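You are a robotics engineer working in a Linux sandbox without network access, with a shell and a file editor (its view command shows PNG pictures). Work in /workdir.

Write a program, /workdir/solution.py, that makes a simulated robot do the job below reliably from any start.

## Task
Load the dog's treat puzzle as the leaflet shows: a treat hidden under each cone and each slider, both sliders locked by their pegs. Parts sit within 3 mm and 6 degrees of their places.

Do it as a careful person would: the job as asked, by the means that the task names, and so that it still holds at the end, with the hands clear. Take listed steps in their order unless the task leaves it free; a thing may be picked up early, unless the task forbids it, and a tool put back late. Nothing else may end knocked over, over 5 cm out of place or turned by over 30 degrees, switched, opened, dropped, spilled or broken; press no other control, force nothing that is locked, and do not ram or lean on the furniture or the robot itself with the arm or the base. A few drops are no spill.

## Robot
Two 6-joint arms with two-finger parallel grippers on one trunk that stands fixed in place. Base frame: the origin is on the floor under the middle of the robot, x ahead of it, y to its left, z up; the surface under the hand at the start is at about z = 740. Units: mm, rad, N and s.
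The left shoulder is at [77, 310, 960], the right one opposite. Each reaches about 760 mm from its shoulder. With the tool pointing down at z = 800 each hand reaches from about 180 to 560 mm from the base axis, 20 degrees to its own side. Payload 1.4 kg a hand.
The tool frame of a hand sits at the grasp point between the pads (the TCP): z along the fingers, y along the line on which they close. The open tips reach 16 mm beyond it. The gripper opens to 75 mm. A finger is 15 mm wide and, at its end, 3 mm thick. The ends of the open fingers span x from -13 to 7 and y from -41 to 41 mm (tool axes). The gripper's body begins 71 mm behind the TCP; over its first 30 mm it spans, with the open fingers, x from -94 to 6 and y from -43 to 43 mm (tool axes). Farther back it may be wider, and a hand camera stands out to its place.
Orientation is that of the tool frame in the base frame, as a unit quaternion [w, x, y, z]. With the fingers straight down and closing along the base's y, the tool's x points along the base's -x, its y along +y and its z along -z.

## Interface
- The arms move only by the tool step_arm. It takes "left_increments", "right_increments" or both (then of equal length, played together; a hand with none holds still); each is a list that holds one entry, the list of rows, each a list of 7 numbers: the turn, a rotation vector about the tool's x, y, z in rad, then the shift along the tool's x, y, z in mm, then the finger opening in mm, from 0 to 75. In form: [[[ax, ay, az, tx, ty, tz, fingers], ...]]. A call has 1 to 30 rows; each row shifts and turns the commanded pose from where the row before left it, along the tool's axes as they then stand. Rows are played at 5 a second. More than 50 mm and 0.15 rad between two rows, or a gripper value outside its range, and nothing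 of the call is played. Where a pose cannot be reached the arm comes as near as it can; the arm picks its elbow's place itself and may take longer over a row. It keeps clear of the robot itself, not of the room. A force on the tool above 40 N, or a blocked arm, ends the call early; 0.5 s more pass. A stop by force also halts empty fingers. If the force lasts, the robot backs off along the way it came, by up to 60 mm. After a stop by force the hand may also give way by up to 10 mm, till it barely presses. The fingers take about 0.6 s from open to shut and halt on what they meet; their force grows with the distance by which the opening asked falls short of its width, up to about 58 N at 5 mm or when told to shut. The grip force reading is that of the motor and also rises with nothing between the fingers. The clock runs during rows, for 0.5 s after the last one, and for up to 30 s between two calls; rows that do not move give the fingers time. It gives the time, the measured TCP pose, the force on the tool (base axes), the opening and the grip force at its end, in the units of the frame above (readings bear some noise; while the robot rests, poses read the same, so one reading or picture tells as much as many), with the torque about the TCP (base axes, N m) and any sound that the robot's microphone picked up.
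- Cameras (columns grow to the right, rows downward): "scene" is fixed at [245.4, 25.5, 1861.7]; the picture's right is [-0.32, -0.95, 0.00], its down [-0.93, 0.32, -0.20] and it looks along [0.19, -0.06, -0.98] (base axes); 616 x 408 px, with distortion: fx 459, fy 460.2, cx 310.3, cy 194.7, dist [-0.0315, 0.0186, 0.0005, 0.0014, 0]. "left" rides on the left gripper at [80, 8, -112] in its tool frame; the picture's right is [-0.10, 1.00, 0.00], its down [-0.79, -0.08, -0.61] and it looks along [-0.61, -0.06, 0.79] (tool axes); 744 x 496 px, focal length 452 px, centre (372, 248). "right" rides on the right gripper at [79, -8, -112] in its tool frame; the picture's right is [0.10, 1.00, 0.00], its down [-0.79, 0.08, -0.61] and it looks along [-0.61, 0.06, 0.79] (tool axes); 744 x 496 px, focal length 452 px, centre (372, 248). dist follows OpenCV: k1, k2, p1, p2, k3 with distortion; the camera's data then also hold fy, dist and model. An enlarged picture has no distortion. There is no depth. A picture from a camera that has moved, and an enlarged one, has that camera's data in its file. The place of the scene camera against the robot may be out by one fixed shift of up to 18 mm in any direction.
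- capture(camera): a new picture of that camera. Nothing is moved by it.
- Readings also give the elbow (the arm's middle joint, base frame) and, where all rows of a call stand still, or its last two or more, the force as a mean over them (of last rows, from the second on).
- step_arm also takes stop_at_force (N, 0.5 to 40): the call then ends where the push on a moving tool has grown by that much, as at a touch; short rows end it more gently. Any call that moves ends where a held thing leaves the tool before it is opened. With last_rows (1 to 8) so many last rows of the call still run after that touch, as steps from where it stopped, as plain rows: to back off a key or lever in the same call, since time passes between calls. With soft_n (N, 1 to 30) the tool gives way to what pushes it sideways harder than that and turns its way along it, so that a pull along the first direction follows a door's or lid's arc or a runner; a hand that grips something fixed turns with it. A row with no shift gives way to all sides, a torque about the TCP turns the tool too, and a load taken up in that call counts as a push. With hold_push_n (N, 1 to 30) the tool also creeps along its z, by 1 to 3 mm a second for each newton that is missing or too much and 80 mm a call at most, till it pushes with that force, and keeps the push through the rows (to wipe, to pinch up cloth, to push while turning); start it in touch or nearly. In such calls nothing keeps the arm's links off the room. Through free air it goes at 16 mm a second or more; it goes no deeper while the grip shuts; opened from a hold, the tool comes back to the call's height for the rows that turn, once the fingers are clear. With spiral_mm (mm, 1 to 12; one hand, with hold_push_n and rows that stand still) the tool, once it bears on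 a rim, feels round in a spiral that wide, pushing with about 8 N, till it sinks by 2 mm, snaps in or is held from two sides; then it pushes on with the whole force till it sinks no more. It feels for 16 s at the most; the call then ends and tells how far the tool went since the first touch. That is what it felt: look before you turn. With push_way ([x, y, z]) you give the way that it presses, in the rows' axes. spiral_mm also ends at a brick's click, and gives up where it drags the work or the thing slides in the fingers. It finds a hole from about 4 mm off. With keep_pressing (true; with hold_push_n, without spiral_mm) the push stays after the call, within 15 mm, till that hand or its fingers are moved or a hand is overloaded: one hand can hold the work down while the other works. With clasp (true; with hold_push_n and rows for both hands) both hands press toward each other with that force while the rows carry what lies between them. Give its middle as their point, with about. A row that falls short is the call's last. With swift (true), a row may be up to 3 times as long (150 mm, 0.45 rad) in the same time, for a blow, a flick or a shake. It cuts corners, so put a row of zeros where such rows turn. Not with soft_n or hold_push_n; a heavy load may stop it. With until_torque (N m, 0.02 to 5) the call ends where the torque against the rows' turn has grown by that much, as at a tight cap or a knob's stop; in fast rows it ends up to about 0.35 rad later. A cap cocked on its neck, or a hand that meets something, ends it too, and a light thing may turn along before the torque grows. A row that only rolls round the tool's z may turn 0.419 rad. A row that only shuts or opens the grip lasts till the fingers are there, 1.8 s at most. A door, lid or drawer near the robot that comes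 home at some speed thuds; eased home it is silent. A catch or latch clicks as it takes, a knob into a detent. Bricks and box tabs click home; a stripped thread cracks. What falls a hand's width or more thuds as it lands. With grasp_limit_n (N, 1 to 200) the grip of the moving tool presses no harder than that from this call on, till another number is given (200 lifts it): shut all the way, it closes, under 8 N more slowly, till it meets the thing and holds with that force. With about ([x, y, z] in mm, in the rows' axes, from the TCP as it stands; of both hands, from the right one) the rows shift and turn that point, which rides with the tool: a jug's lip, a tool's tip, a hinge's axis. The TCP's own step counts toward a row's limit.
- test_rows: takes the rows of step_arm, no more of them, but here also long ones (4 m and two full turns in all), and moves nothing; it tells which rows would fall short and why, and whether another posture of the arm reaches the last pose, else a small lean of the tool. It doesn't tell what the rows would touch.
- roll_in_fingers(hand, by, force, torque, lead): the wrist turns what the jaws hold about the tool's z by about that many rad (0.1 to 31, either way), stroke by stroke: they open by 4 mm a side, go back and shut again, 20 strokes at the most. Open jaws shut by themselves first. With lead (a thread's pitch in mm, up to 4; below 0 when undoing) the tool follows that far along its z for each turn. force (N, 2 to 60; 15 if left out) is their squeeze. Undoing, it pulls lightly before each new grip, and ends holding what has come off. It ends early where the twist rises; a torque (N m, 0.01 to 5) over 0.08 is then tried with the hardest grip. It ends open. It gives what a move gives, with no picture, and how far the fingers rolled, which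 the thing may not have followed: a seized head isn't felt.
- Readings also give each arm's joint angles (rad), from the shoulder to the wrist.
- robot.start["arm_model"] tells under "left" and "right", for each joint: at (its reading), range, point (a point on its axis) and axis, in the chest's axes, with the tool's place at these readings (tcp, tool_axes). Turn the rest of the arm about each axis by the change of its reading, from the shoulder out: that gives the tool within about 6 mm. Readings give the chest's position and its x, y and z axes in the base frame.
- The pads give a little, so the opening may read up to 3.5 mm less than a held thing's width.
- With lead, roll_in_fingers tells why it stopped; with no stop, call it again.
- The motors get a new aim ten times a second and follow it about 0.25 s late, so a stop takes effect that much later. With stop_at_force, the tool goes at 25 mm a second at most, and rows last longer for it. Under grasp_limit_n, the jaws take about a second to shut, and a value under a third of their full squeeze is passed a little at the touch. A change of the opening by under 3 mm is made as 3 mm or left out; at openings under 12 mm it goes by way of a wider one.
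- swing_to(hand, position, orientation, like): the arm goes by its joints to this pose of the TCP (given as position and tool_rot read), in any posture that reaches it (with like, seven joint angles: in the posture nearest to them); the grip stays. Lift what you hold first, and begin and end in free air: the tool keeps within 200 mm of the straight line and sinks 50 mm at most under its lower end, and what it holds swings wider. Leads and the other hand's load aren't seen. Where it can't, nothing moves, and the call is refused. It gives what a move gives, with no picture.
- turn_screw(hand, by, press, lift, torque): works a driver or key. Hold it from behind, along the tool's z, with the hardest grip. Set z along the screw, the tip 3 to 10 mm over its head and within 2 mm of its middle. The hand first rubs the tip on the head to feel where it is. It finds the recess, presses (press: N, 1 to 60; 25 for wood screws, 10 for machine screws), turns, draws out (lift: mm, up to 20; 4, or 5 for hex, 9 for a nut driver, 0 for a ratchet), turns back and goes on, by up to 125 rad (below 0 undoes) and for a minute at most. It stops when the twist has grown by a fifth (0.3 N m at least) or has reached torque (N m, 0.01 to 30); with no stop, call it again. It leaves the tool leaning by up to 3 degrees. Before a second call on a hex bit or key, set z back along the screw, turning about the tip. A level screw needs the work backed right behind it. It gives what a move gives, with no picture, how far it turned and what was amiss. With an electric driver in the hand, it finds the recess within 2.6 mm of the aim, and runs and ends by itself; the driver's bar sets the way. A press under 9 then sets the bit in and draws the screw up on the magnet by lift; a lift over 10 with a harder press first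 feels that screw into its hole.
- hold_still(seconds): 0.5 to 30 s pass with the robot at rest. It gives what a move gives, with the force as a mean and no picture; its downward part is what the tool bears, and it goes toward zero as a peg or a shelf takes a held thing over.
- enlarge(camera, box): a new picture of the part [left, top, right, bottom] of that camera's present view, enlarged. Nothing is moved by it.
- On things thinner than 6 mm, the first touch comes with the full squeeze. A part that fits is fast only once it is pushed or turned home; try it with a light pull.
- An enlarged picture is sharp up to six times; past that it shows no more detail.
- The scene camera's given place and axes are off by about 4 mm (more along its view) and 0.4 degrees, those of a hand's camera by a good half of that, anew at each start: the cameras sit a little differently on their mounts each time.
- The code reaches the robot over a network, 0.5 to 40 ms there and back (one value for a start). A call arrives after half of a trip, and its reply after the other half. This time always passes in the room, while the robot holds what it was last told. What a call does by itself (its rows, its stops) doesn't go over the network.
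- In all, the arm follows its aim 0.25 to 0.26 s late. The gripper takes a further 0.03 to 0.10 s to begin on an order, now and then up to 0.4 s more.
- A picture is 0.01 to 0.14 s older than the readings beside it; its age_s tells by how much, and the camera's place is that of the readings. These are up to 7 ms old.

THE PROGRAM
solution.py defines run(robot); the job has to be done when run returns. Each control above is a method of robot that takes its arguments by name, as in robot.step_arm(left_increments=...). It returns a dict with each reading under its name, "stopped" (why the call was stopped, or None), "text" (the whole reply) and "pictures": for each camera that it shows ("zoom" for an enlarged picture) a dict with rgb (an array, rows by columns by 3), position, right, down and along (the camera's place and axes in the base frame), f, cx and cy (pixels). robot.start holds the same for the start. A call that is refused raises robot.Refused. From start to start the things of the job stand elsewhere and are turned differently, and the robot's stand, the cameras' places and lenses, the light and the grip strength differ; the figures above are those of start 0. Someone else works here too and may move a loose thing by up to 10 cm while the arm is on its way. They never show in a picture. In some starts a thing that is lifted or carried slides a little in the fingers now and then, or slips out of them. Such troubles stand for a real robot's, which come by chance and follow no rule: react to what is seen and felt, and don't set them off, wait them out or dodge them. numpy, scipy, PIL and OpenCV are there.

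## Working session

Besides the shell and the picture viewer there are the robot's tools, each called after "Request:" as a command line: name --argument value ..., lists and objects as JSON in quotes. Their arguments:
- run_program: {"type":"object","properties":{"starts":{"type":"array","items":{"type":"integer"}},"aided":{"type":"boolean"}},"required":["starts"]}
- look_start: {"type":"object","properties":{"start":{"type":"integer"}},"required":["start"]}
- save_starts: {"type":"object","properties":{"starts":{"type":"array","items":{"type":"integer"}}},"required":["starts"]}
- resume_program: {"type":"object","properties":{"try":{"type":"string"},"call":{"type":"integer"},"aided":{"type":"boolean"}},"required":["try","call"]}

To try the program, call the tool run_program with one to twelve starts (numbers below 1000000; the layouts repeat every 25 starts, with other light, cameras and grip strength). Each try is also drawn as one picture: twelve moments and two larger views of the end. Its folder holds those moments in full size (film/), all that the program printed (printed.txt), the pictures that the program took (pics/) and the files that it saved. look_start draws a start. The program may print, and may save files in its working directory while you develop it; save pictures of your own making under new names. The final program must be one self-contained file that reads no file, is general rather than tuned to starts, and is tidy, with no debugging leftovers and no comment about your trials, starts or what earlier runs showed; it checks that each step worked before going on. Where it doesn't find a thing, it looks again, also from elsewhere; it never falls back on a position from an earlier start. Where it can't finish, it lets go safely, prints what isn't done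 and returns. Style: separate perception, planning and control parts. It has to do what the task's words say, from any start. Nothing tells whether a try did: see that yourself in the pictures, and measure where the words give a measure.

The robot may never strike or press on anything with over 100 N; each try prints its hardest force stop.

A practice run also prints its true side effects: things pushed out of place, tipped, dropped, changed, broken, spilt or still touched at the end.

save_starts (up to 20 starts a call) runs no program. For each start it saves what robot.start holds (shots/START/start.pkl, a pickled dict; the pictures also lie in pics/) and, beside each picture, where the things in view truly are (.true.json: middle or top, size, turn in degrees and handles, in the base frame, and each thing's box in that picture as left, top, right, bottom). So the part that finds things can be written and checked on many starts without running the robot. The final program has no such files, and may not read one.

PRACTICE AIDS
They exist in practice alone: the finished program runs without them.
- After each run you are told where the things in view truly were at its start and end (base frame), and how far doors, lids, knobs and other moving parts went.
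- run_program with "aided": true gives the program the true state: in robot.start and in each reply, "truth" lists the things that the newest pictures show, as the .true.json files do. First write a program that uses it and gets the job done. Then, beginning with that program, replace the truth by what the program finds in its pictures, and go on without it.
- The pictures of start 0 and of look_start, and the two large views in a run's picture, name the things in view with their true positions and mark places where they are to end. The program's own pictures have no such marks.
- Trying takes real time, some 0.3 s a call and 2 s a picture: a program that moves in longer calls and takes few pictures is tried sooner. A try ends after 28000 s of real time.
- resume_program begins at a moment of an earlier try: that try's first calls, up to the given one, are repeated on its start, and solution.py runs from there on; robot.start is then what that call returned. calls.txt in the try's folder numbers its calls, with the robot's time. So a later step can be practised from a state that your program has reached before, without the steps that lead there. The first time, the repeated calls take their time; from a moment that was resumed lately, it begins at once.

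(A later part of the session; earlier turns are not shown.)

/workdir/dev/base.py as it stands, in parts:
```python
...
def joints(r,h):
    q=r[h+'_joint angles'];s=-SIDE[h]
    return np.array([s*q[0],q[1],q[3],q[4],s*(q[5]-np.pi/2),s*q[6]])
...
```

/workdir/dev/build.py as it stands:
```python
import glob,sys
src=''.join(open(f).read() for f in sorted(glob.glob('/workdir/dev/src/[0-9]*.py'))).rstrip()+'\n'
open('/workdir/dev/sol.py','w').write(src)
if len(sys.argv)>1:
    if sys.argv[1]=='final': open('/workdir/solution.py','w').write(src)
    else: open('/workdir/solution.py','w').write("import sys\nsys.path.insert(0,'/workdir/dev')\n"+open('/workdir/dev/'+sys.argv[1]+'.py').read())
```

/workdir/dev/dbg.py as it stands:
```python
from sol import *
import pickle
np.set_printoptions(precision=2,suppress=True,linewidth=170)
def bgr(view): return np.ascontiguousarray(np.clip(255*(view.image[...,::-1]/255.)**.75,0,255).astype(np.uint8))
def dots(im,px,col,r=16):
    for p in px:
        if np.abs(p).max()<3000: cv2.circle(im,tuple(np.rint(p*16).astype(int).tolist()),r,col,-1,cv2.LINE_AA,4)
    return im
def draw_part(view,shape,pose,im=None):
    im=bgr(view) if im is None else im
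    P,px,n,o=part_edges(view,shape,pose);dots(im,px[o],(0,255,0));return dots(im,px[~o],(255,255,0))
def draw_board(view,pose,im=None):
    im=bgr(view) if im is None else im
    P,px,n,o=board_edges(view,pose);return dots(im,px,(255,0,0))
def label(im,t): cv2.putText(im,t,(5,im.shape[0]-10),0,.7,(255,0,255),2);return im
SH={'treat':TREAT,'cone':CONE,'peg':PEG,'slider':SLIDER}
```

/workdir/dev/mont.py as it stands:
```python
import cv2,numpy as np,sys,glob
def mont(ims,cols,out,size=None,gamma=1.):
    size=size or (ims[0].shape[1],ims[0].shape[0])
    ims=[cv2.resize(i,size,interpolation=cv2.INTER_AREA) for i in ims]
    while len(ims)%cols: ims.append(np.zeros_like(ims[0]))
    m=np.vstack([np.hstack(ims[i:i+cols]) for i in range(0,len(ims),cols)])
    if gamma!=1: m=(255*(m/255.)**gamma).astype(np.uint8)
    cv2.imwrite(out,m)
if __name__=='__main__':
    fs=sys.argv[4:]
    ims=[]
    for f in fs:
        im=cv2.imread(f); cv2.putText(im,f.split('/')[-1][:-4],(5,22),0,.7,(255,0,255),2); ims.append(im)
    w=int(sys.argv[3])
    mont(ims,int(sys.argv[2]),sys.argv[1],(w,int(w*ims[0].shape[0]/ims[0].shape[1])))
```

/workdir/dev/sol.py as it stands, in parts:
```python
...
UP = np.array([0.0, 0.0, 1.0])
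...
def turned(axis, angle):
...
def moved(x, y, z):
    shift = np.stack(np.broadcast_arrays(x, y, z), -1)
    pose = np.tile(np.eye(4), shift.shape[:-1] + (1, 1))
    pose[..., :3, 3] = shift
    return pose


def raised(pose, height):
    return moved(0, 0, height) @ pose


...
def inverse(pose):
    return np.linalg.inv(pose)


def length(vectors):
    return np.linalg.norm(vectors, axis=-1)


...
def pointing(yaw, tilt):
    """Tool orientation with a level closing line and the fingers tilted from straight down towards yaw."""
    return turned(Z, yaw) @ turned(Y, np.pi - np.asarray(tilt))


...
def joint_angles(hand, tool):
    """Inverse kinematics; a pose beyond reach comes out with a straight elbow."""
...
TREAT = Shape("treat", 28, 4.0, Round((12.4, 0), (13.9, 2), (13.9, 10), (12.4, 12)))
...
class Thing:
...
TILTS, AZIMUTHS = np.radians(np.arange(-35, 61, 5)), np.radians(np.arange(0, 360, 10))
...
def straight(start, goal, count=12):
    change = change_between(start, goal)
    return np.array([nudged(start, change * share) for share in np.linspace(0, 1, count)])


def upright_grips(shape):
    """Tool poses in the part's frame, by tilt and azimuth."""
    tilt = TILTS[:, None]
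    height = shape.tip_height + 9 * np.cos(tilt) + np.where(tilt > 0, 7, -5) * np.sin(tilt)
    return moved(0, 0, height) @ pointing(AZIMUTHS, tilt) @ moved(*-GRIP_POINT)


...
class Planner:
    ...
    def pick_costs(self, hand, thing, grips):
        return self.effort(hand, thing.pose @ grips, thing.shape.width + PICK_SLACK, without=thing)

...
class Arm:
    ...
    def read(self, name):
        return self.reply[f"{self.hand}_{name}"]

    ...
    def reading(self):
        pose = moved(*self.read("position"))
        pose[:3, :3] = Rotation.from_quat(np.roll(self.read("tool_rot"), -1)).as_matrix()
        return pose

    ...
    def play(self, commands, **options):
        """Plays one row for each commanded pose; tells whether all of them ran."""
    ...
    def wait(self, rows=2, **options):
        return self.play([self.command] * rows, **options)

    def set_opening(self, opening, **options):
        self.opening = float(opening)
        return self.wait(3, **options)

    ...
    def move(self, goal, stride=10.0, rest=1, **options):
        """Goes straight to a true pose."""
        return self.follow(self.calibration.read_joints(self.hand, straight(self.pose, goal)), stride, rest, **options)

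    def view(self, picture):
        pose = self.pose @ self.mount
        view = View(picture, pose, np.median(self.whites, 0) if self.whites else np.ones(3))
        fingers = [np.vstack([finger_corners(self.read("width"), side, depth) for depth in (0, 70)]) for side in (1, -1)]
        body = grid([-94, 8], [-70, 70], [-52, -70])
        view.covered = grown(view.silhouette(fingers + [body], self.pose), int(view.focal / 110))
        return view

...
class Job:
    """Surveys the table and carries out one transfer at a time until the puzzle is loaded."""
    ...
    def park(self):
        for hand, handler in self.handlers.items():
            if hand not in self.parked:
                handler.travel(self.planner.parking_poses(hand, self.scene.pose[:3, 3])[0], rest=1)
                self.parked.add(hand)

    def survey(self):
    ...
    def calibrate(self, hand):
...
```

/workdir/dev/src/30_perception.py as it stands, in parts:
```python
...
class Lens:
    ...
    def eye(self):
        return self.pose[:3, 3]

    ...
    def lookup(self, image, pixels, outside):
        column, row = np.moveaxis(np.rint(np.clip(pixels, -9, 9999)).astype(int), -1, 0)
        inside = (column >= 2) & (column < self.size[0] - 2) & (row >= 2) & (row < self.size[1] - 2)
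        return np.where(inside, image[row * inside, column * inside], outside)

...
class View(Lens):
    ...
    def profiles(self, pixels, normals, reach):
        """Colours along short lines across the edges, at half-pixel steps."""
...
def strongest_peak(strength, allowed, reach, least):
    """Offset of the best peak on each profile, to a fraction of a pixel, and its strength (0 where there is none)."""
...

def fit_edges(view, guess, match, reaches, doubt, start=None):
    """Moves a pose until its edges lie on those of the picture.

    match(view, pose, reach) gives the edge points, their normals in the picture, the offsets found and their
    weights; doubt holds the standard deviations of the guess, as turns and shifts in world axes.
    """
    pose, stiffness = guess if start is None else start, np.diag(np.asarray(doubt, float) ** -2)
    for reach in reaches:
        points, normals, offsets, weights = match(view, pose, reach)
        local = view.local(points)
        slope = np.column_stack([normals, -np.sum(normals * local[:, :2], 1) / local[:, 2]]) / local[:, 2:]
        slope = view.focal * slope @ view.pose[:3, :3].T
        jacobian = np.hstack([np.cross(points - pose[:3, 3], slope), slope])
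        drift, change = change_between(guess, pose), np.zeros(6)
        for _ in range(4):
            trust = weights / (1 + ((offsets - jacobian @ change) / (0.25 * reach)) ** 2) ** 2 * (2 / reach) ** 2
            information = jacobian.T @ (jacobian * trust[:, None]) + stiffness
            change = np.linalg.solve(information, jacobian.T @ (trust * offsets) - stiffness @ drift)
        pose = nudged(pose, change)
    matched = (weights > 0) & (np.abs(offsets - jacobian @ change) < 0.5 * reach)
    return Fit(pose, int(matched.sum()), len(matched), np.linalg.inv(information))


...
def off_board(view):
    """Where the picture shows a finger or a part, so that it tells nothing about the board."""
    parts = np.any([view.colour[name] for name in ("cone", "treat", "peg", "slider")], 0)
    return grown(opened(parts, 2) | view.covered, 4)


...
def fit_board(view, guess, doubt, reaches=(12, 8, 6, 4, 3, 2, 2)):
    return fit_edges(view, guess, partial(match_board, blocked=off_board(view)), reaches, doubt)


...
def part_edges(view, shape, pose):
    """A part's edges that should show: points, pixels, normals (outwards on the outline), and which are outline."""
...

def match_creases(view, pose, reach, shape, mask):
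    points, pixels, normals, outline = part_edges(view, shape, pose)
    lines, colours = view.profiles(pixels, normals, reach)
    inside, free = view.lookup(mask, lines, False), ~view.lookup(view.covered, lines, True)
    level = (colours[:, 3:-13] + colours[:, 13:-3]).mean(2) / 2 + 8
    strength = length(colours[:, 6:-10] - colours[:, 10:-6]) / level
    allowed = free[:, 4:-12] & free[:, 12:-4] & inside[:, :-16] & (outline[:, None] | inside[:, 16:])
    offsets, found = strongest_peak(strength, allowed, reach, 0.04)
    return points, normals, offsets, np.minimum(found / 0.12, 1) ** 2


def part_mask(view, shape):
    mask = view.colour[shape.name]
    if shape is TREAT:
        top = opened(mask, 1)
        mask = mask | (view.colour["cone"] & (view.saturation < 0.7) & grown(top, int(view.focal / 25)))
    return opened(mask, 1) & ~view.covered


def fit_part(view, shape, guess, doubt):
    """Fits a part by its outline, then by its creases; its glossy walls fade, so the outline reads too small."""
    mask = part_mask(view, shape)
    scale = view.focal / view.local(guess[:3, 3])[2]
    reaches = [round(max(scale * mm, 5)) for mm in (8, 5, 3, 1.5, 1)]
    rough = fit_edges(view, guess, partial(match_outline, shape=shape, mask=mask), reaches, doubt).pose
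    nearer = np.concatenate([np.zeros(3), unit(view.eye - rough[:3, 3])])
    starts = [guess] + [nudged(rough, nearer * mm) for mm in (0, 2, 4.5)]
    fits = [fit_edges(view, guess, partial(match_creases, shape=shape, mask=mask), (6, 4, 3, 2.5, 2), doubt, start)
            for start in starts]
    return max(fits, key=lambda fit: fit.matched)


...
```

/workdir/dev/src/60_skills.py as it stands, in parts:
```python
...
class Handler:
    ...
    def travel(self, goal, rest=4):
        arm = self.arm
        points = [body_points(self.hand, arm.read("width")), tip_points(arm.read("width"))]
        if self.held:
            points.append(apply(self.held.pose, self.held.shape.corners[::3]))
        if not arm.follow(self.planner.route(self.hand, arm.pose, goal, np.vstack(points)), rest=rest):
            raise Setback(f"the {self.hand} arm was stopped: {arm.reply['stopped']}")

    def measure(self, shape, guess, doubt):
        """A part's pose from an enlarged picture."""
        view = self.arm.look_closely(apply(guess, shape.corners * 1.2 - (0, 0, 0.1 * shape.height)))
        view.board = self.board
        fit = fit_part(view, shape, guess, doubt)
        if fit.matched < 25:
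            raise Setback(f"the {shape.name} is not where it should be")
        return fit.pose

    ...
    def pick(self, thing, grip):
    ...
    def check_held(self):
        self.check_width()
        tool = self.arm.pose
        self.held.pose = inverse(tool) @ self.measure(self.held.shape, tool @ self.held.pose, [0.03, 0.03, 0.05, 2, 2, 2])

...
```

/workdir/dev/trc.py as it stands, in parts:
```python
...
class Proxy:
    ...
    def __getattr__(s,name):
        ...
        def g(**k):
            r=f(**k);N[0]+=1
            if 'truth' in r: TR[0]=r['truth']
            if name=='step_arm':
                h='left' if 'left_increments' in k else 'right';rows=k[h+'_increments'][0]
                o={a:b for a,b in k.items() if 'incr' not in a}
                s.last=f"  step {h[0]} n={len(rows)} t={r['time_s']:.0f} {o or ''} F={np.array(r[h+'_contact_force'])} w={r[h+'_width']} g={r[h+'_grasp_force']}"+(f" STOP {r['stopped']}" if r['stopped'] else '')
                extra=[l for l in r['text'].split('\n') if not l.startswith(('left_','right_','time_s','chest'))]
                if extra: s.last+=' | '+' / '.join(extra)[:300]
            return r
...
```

View /tmp/m.png

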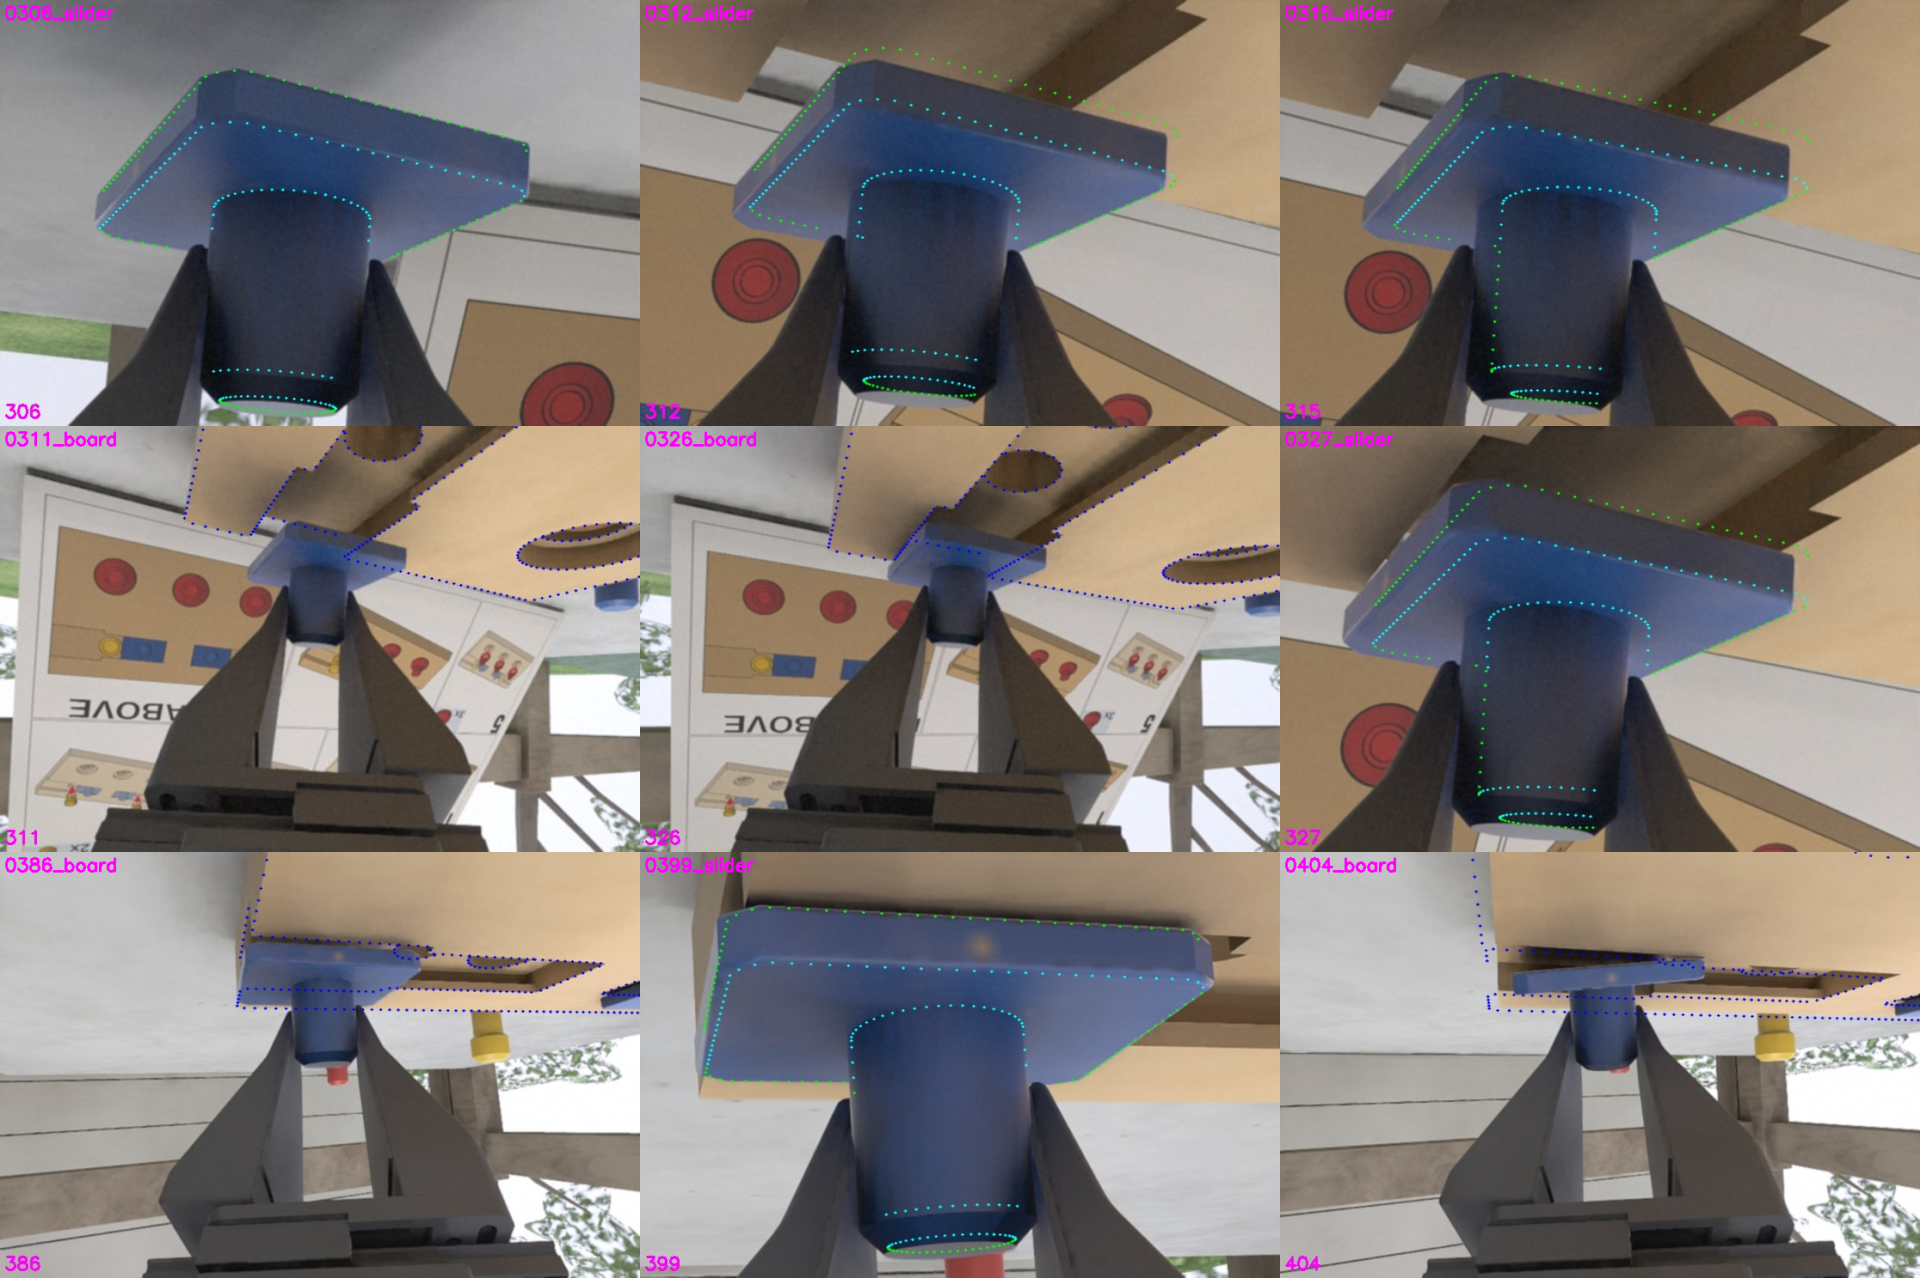

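```bash
cd /workdir/dev && head -c 900 ../runs/011_start0/calls.txt; python3 - <<'EOF'
s=open('trc.py').read()
s=s.replace("not l.startswith(('left_','right_','time_s','chest'))","not l.startswith(('left','right','time_s','chest'))")
open('trc.py','w').write(s)
s=open('src/30_perception.py').read()
s=s.replace('''def fit_edges(view, guess, match, reaches, doubt, start=None):''','''def stiffness_of(doubt, yaw=0.0):
    """Inverse covariance for standard deviations of turns and shifts along level axes at this yaw."""
    axes = np.kron(np.eye(2), turned(Z, yaw)[:3, :3])
    return axes @ np.diag(np.asarray(doubt, float) ** -2) @ axes.T


def fit_edges(view, guess, match, reaches, stiffness, start=None):''')
s=s.replace('''    weights; doubt holds the standard deviations of the guess, as turns and shifts in world axes.
    """
    pose, stiffness = guess if start is None else start, np.diag(np.asarray(doubt, float) ** -2)
''','''    weights; stiffness is the inverse covariance of the guess, for turns and shifts in world axes.
    """
    pose = guess if start is None else start
''')
s=s.replace("blocked=off_board(view)), reaches, doubt)","blocked=off_board(view)), reaches, stiffness_of(doubt))")
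a=s.index('def match_creases');b=s.index('def part_mask')
s=s[:a]+'''def match_creases(view, pose, reach, shape):
    points, pixels, normals, _ = part_edges(view, shape, pose)
    lines, colours = view.profiles(pixels, normals, reach)
    free = ~view.lookup(view.covered, lines, True)
    level = (colours[:, 3:-13] + colours[:, 13:-3]).mean(2) / 2 + 8
    strength = length(colours[:, 6:-10] - colours[:, 10:-6]) / level
    offsets, found = strongest_peak(strength, free[:, 4:-12] & free[:, 12:-4], reach, 0.04)
    return points, normals, offsets, np.minimum(found / 0.12, 1) ** 2


'''+s[b:]
s=s.replace("def fit_part(view, shape, guess, doubt):","def fit_part(view, shape, guess, stiffness):")
s=s.replace("shape=shape, mask=mask), reaches, doubt).pose","shape=shape, mask=mask), reaches, stiffness).pose")
s=s.replace("partial(match_creases, shape=shape, mask=mask), (6, 4, 3, 2.5, 2), doubt, start)","partial(match_creases, shape=shape), (6, 4, 3, 2.5, 2), stiffness, start)")
open('src/30_perception.py','w').write(s)
s=open('src/60_skills.py').read()
s=s.replace("fit = fit_part(view, shape, guess, doubt)","fit = fit_part(view, shape, guess, stiffness_of(doubt, np.arctan2(-self.arm.pose[0, 1], self.arm.pose[1, 1])))")
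s=s.replace("[0.03, 0.03, 0.05, 2, 2, 2])","[0.015, 0.03, 0.05, 2, 0.3, 2])")
open('src/60_skills.py','w').write(s)
EOF
cat > e3.py <<'EOF'
from trc import *
def run(robot):
    robot=Proxy(robot);job=Job(robot)
    job.park();job.survey();job.calibrate('right')
    H=job.handlers['right'];a=H.arm;out={}
    def rd(): return np.r_[a.reply['time_s'],a.command[:3,3],a.reading[:3,3],joint_angles('right',a.command),np.delete(a.read('joint angles'),2),a.read('contact_force')]
    for name,pose in (('A',moved(480,-200,860)@pointing(.2,.2)),('B',moved(620,-150,860)@pointing(.2,.8))):
        H.travel(pose);c0=a.command;R=out[name]={}
        R['hold']=[]
        for k in range(10): a.wait(1);R['hold'].append(rd())
        for key,n,path in (('down1',1,[(0,0,-z) for z in range(1,13)]),('up1',1,[(0,0,-z) for z in range(11,-1,-1)]),('down3',3,[(0,0,-z) for z in range(3,19,3)]+[(0,0,0)]),
                         ('x',2,[(x,0,0) for x in (1,2,3,2,1,0,-1,0,.5,1,0)]),('y',2,[(0,x,0) for x in (1,2,3,2,1,0,-1,0,.5,1,0)])):
            R[key]=[]
            for p in path:
                g=moved(*p)@c0;a.play(list(straight(a.command,g,n+1)[1:]));R[key].append(rd())
        R['rep']=[]
        for k in range(6):
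            a.play(list(straight(a.command,raised(c0,6),3)[1:]));a.play(list(straight(a.command,c0,7)[1:]));R['rep'].append(rd())
    pickle.dump(out,open('out.pkl','wb'))
    th=min((t for t in job.world.loose if t.shape is TREAT),key=lambda t:length(t.pose[:2,3]-(440,-350)))
    grips=upright_grips(TREAT);c=job.planner.pick_costs('right',th,grips);i=list(np.degrees(TILTS).round()).index(15);grip=grips[i,c[i].argmin()]
    H.pick(th,grip);pose=None
    for rep in range(4):
      for var in ('33','30','soft33','soft30','45','ramp'):
        if pose is not None:
            a.move(pose@grip,stride=5,rest=2);a.set_opening(0,grasp_limit_n=6);H.held=Thing(TREAT,inverse(a.pose)@pose);H.held.pose[1,3]=0
        base=(pose if pose is not None else th.pose).copy()
        a.move(raised(base,11)@inverse(H.held.pose),stride=5,rest=3);H.check_held();p0=a.pose@H.held.pose
        if var.startswith('soft'): a.set_opening(0,grasp_limit_n=1)
        w0=a.read('width')
        if var=='ramp':
            rows=[[0,0,0,0,0,0,float(w)] for w in np.linspace(24,32,12)];a.reply=robot.step_arm(right_increments=[rows]);a.opening=32.
        else: a.set_opening(float(var[-2:]))
        w1=a.read('width');a.set_opening(45);g=p0.copy();g[2,3]=base[2,3]
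        pose=H.measure(TREAT,g,[.01,.01,.05,3,3,1]);pose[:3,:3]=th.pose[:3,:3];d=(pose-p0)[:3,3]
        y=a.pose[:3,1];x=np.cross(y,UP);print(var,w0,w1,np.array([d@x,d@y,d[2]]).round(1))
EOF
python3 build.py e3
```

```text
1 2.2 s step_arm
2 6.7 s step_arm
3 6.7 s enlarge
4 6.7 s enlarge
5 6.7 s enlarge
6 6.7 s enlarge
7 11.1 s step_arm
8 11.1 s capture
9 11.1 s enlarge
10 15.5 s step_arm
11 15.5 s capture
12 18.9 s step_arm
13 18.9 s capture
14 22.8 s step_arm
15 22.8 s capture
16 28.3 s step_arm
17 28.3 s enlarge
18 28.3 s enlarge
19 28.3 s enlarge
20 28.3 s enlarge
21 34.9 s step_arm
22 34.9 s capture
23 35.0 s enlarge
24 37.9 s step_arm
25 37.9 s capture
26 41.1 s step_arm
27 41.1 s capture
28 45.1 s step_arm
29 45.1 s capture
30 51.6 s step_arm
31 51.6 s enlarge
32 51.7 s enlarge
33 51.7 s enlarge
34 51.7 s enlarge
35 54.7 s step_arm
36 60.8 s step_arm
37 60.8 s capture
38 60.9 s enlarge
39 63.7 s step_arm
40 63.7 s enlarge
41 66.4 s step_arm
42 66.4 s enlarge
43 69.2 s step_arm
44 71.3 s step_arm
45 71.3 s enlarge
46 76.8 s step_arm
47 76.8 s capture
48 77.2 s enlarge
49 81.0 s step_arm
50 81.0 s cap
```

Request:
run_program --starts '[0]'

```text
start 0: the program ran to its end; ended at 415 s after 354 calls; force stops 0; side effects: dp treat broken; picture: runs/012_start0/film.png
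truly, at the start (base frame, mm): puzzle board middle [509.0, -101.0, 756.0], turned -173.0 degrees; round dog treat middle [400.0, 80.0, 746.0], turned 7.0 degrees; round dog treat middle [316.0, 102.0, 746.0], turned 156.0 degrees; round dog treat middle [504.0, 226.0, 746.0], turned 102.0 degrees; round dog treat middle [436.0, -370.0, 746.0], turned 73.0 degrees; round dog treat middle [370.0, -400.0, 746.0], turned 121.0 degrees; puzzle cone middle [495.0, 86.0, 764.0], turned 66.0 degrees; puzzle cone middle [522.0, 163.0, 764.0], turned -75.0 degrees; puzzle cone middle [530.0, -473.0, 764.0], turned 51.0 degrees; puzzle slider middle [630.0, 67.0, 756.0], turned -99.0 degrees; locking peg middle [594.0, 189.0, 765.0], turned -15.0 degrees; puzzle slider middle [694.0, -287.0, 756.0], turned -8.0 degrees; locking peg middle [569.0, -272.0, 765.0], turned -97.0 degrees
truly, at the end (base frame, mm): puzzle board middle [509.0, -101.0, 756.0], turned -173.0 degrees; round dog treat middle [400.0, 80.0, 746.0], turned 7.0 degrees; round dog treat middle [316.0, 102.0, 746.0], turned 156.0 degrees; round dog treat middle [504.0, 226.0, 746.0], turned 102.0 degrees; round dog treat middle [412.0, -381.0, 746.0], turned 77.0 degrees; round dog treat middle [370.0, -400.0, 746.0], turned 121.0 degrees; puzzle cone middle [495.0, 86.0, 764.0], turned 66.0 degrees; puzzle cone middle [522.0, 163.0, 764.0], turned -75.0 degrees; puzzle cone middle [530.0, -473.0, 764.0], turned 51.0 degrees; puzzle slider middle [630.0, 67.0, 756.0], turned -99.0 degrees; locking peg middle [594.0, 189.0, 765.0], turned -15.0 degrees; puzzle slider middle [694.0, -287.0, 756.0], turned -8.0 degrees; locking peg middle [569.0, -272.0, 765.0], turned -97.0 degrees
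33 26.6 32.5 [ -0.2  -0.  -11.1]
30 25.9 29.7 [ -1.4   0.4 -10. ]
soft33 26.6 32.5 [ -4.7   0.6 -10. ]
soft30 26.2 30.4 [ 3.4 -0.8 -9.7]
45 25.9 44.8 [-3.1  2.4 -9.5]
ramp 25.9 31.8 [-0.2 -1.  -9.1]
33 26.6 32.5 [-5.   2.9 -9.4]
30 26.2 30.4 [-0.9 -0.2 -8.7]
soft33 26.2 33.2 [-0.9 -0.4 -9.2]
soft30 26.2 30.1 [  2.6  -0.2 -10.7]
45 25.9 45.1 [ -0.5  -0.1 -10.5]
ramp 25.9 31.8 [ 1.6 -1.4 -9.9]
33 26.6 32.5 [ 1.5 -1.3 -9.9]
30 26.6 30.4 [ -2.3  -1.3 -10.2]
soft33 26.2 33.2 [  0.3   0.4 -10.2]
soft30 26.2 30.1 [  0.   -0.3 -11.6]
45 25.9 44.8 [  0.2   0.1 -10.3]
ramp 25.9 31.8 [-1.3  0.2 -9.5]
33 25.9 32.9 [  0.2   0.1 -11.4]
30 26.6 29.4 [ -0.4   0.1 -11.4]
soft33 26.2 33.2 [-1.  -0.5 -9.5]
soft30 26.2 30.1 [ -0.4  -0.2 -11.4]
45 26.6 45.5 [ 0.1 -0.2 -9.9]
ramp 25.9 31.8 [-0.6 -1.5 -9.3]
```

```bash
cd /workdir/runs/012_start0 && awk '/PICK/{f=1} f' log.txt | cut -c1-150 | sed 's/ q \[.*//' | head -75; grep -o " g=[0-9.]*" log.txt | sort -t= -k2 -n | tail -3; cd d; python3 ../../../dev/mont.py /tmp/m.png 4 480 $(ls *treat.jpg | sed -n '7,18p')
```

```text
[167] PICK
[168]   step r n=3 t=167  F=[-2.3 -1.4 -0.1] w=47.9 g=0.1 lag [ 0.72 -1.06 -1.3 ]
[169]   step r n=21 t=172  F=[ 1.3  0.5 -0.5] w=47.9 g=0.1 lag [ 0.95 -0.59 -1.48]
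[170]  slide [ 0.69 -2.03  0.72] 0.92
[171]  fit treat 79/118 [-0.33 -0.03  0.04 -0.21  0.18 -0.03] at [ 437.26 -356.78  740.69]
[172]   step r n=9 t=175  F=[0.1 0.1 0.9] w=47.9 g=0.1 lag [-0.32 -0.83  0.09]
[173]  fit treat 81/121 [-0.06  0.03 -0.    0.08  0.19 -0.5 ] at [ 437.34 -356.59  740.19]
[174]   step r n=10 t=177  F=[ 0.  -0.8  1.1] w=47.9 g=0.0 lag [-0.38 -1.3   0.59]
[175]  fit treat 73/123 [-0.04  0.04 -0.01 -0.16  0.64  0.2 ] at [ 437.18 -355.95  740.4 ]
[176]   step r n=6 t=179  F=[ 0.1 -0.7  0.6] w=47.9 g=0.0 lag [-0.05 -0.65 -0.01]
[177]  fit treat 79/122 [-0.04 -0.02  0.    0.03  0.06 -0.07] at [ 437.21 -355.89  740.33]
[178]   step r n=3 t=182 {'grasp_limit_n': 6} F=[-0.7  1.1 -0.1] w=26.6 g=3.7 lag [ 0.45 -1.15 -0.51]
[179]   step r n=8 t=184  F=[ 0.7  0.  -0.5] w=26.6 g=3.8 lag [-0.62 -0.88 -2.17]
[180]  fit treat 46/79 [ 0.32  0.18 -0.02  0.68  0.09  0.04] at [ 437.28 -357.91  763.21]
[180]   held [ 1.88  0.09 20.59] ax [-0.26 -0.01 -0.97] 
[181]   step r n=7 t=186  F=[-0.1  0.2  1.6] w=26.6 g=3.6 lag [ 0.71 -1.63  0.65]
[182]  fit treat 47/79 [ 0.11 -0.06 -0.   -0.    0.01  0.01] at [ 437.42 -356.6   751.66]
[182]   held [ 1.88  0.1  20.58] ax [-0.26 -0.01 -0.97] 
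[183]   step r n=3 t=188  F=[-0.6 -0.5 -0.4] w=32.5 g=0.0 lag [ 0.61 -1.53  0.25]
[184]   step r n=3 t=189  F=[-0.5  0.4  0.4] w=44.4 g=0.1 lag [ 0.71 -1.63  0.45]
[185]  fit treat 72/120 [-0.19 -0.38  0.02 -0.18 -0.14  0.61] at [ 437.25 -356.74  740.61]
[186]   step r n=6 t=191  F=[-0.2 -0.7  0.9] w=44.4 g=0.0 lag [ 0.31 -1.42  0.57]
[187]   step r n=3 t=194 {'grasp_limit_n': 6} F=[ 0.2  0.6 -0.7] w=25.9 g=8.3 lag [ 0.41 -0.92 -0.23]
[188]   step r n=7 t=195  F=[0.5 0.2 0.1] w=25.9 g=8.4 lag [-0.36 -0.94 -0.53]
[189]  fit treat 42/76 [-0.02  0.32  0.    1.04  0.16  0.2 ] at [ 437.89 -357.53  751.27]
[189]   held [ 1.56  0.16 20.76] ax [-0.26 -0.   -0.96] 
[190]   step r n=3 t=197  F=[ 0.7 -0.5 -0.8] w=29.7 g=0.0 lag [-0.66 -0.94 -0.53]
[191]   step r n=3 t=198  F=[-0.3  0.2 -0.3] w=44.8 g=0.0 lag [-0.76 -0.84 -0.43]
[192]  fit treat 73/120 [-0.16 -0.19  0.03 -1.42  0.37  0.69] at [ 436.47 -357.16  741.29]
[193]   step r n=5 t=200  F=[-0.5  0.3  1.3] w=44.8 g=0.0 lag [-0.32 -0.61  1.28]
[194]   step r n=3 t=202 {'grasp_limit_n': 6} F=[-0.1  0.2 -0.3] w=26.6 g=4.3 lag [-0.12 -0.31  0.68]
[195]   step r n=7 t=204  F=[ 0.3 -0.1 -1. ] w=26.6 g=3.8 lag [-0.86 -0.64 -1.23]
[196]  fit treat 46/83 [-0.07  0.39  0.   -0.13 -0.   -0.35] at [ 435.49 -357.81  750.71]
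[196]   held [ 2.5  -0.   22.01] ax [-0.26 -0.   -0.96] 
[197]   step r n=3 t=206 {'grasp_limit_n': 1} F=[ 0.1 -0.3  0.1] w=26.6 g=3.7 lag [-0.76 -0.64 -1.23]
[198]   step r n=3 t=207  F=[ 2.3 -0.8 -0.6] w=32.5 g=0.1 lag [-0.76 -0.64 -0.63]
[199]   step r n=3 t=208  F=[-0.3 -0.6 -0.6] w=44.4 g=0.2 lag [-0.96 -0.54 -0.53]
[200]  fit treat 66/107 [-0.17 -0.1   0.03 -4.73  0.63 -0.54] at [ 430.76 -357.18  740.75]
[201]   step r n=6 t=210  F=[0.3 0.3 0.7] w=44.4 g=0.0 lag [ 0.77 -1.25  1.89]
[202]   step r n=3 t=213 {'grasp_limit_n': 6} F=[ 0.3 -0.5 -0.3] w=26.2 g=5.6 lag [ 0.17 -0.65  0.19]
[203]   step r n=7 t=214  F=[-0.5  0.3 -0.7] w=26.2 g=5.3 lag [ 0.04 -0.43 -1.03]
[204]  fit treat 43/79 [-0.05  0.24  0.    0.41  0.06 -0.31] at [ 431.22 -357.56  750.41]
[204]   held [ 2.16  0.06 21.55] ax [-0.26  0.   -0.96] 
[205]   step r n=3 t=216 {'grasp_limit_n': 1} F=[ 0.3 -0.4 -0.8] w=26.2 g=4.8 lag [ 0.14 -0.43 -1.03]
[206]   step r n=3 t=217  F=[-0.2 -0.2 -0.5] w=30.4 g=0.0 lag [ 0.14 -0.43 -0.93]
[207]   step r n=3 t=218  F=[ 0.5 -0.6 -1.3] w=45.5 g=0.0 lag [ 0.14 -0.43 -0.83]
[208]  fit treat 74/121 [-0.18  0.02  0.02  3.38 -0.82 -0.04] at [ 434.61 -358.37  740.71]
[209]   step r n=6 t=220  F=[-1.4  0.6  0.4] w=45.5 g=0.0 lag [-0.95 -0.62  0.66]
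[210]   step r n=3 t=222 {'grasp_limit_n': 6} F=[-0.6  0.1  0.2] w=25.9 g=7.4 lag [-0.45 -0.52 -0.24]
[211]   step r n=7 t=224  F=[0.1 0.3 0.1] w=25.9 g=6.9 lag [-0.26 -0.61 -0.93]
[212]  fit treat 37/78 [ 0.17  0.29 -0.    0.56  0.07 -0.43] at [ 434.91 -358.96  750.35]
[212]   held [ 1.3   0.08 21.45] ax [-0.26 -0.   -0.97] 
[213]   step r n=3 t=226  F=[-1.7  0.4 -0.6] w=44.8 g=0.1 lag [ 0.24 -0.91 -0.43]
[214]   step r n=3 t=227  F=[ 0.2  0.6 -0.1] w=44.8 g=0.0 lag [ 0.24 -0.91 -0.43]
[215]  fit treat 69/120 [-0.34 -0.19  0.03 -3.09  2.42  0.1 ] at [ 431.82 -356.54  740.81]
[216]   step r n=6 t=229  F=[-0.5  1.1 -0.1] w=44.8 g=0.1 lag [ 0.01 -1.58  1.63]
[217]   step r n=3 t=232 {'grasp_limit_n': 6} F=[-0.7  0.1 -0.3] w=25.9 g=8.0 lag [ 0.31 -2.08  1.23]
[218]   step r n=7 t=234  F=[-0.2  0.2 -0.7] w=25.9 g=7.7 lag [-0.57 -0.2  -1.13]
[219]  fit treat 37/81 [-0.22  0.43  0.02  0.64  0.13 -0.6 ] at [ 431.85 -356.58  750.07]
[219]   held [ 2.43  0.13 22.86] ax [-0.27  0.   -0.96] 
[221]   step r n=3 t=238  F=[ 0.7 -0.1 -0.4] w=44.8 g=0.1 lag [ 0.03 -0.8  -0.03]
[222]  fit treat 71/120 [-0.12 -0.28  0.04 -0.19 -1.04  0.13] at [ 431.66 -357.62  740.94]
[223]   step r n=6 t=240  F=[-0.6  1.2  0.7] w=44.8 g=0.0 lag [-0.73 -1.    0.6 ]
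[224]   step r n=3 t=242 {'grasp_limit_n': 6} F=[0.3 0.  1.3] w=26.6 g=3.7 lag [-0.23 -1.5   0.4 ]
[225]   step r n=7 t=244  F=[ 0.1  0.6 -0.5] w=26.6 g=4.2 lag [ 0.33 -1.24 -0.83]
[226]  fit treat 45/83 [ 0.14  0.12 -0.    0.22  0.08 -0.71] at [ 432.18 -358.73  750.39]
[226]   held [ 2.13  0.08 22.2 ] ax [-0.26 -0.   -0.97] 
[227]   step r n=3 t=246  F=[ 1.   0.1 -0.7] w=32.5 g=0.2 lag [ 0.13 -1.34 -0.73]
[228]   step r n=3 t=247  F=[-0.1  0.1 -0.2] w=44.4 g=0.2 lag [ 0.03 -0.64 -0.53]
[229]  fit treat 65/109 [-0.39 -0.07  0.02 -5.03  2.95  0.06] at [ 427.15 -355.79  741.  ]
[230]   step r n=6 t=249  F=[ 0.  -0.1 -0.5] w=44.4 g=0.0 lag [-0.84 -0.28  0.21]
[231]   step r n=3 t=252 {'grasp_limit_n': 6} F=[-0.9 -0.5  0.7] w=26.2 g=4.3 lag [-1.24 -0.38 -0.59]
[232]   step r n=7 t=253  F=[-0.3  0.  -0.2] w=26.2 g=5.2 lag [-1.26 -0.09 -1.64]
[233]  fit treat 36/77 [-0.02  0.17  0.    0.22  0.02 -0.77] at [ 426.12 -355.87  749.59]
[233]   held [ 0.86  0.02 21.56] ax [-0.26  0.   -0.97] 
 g=8.1
 g=8.3
 g=8.4
```

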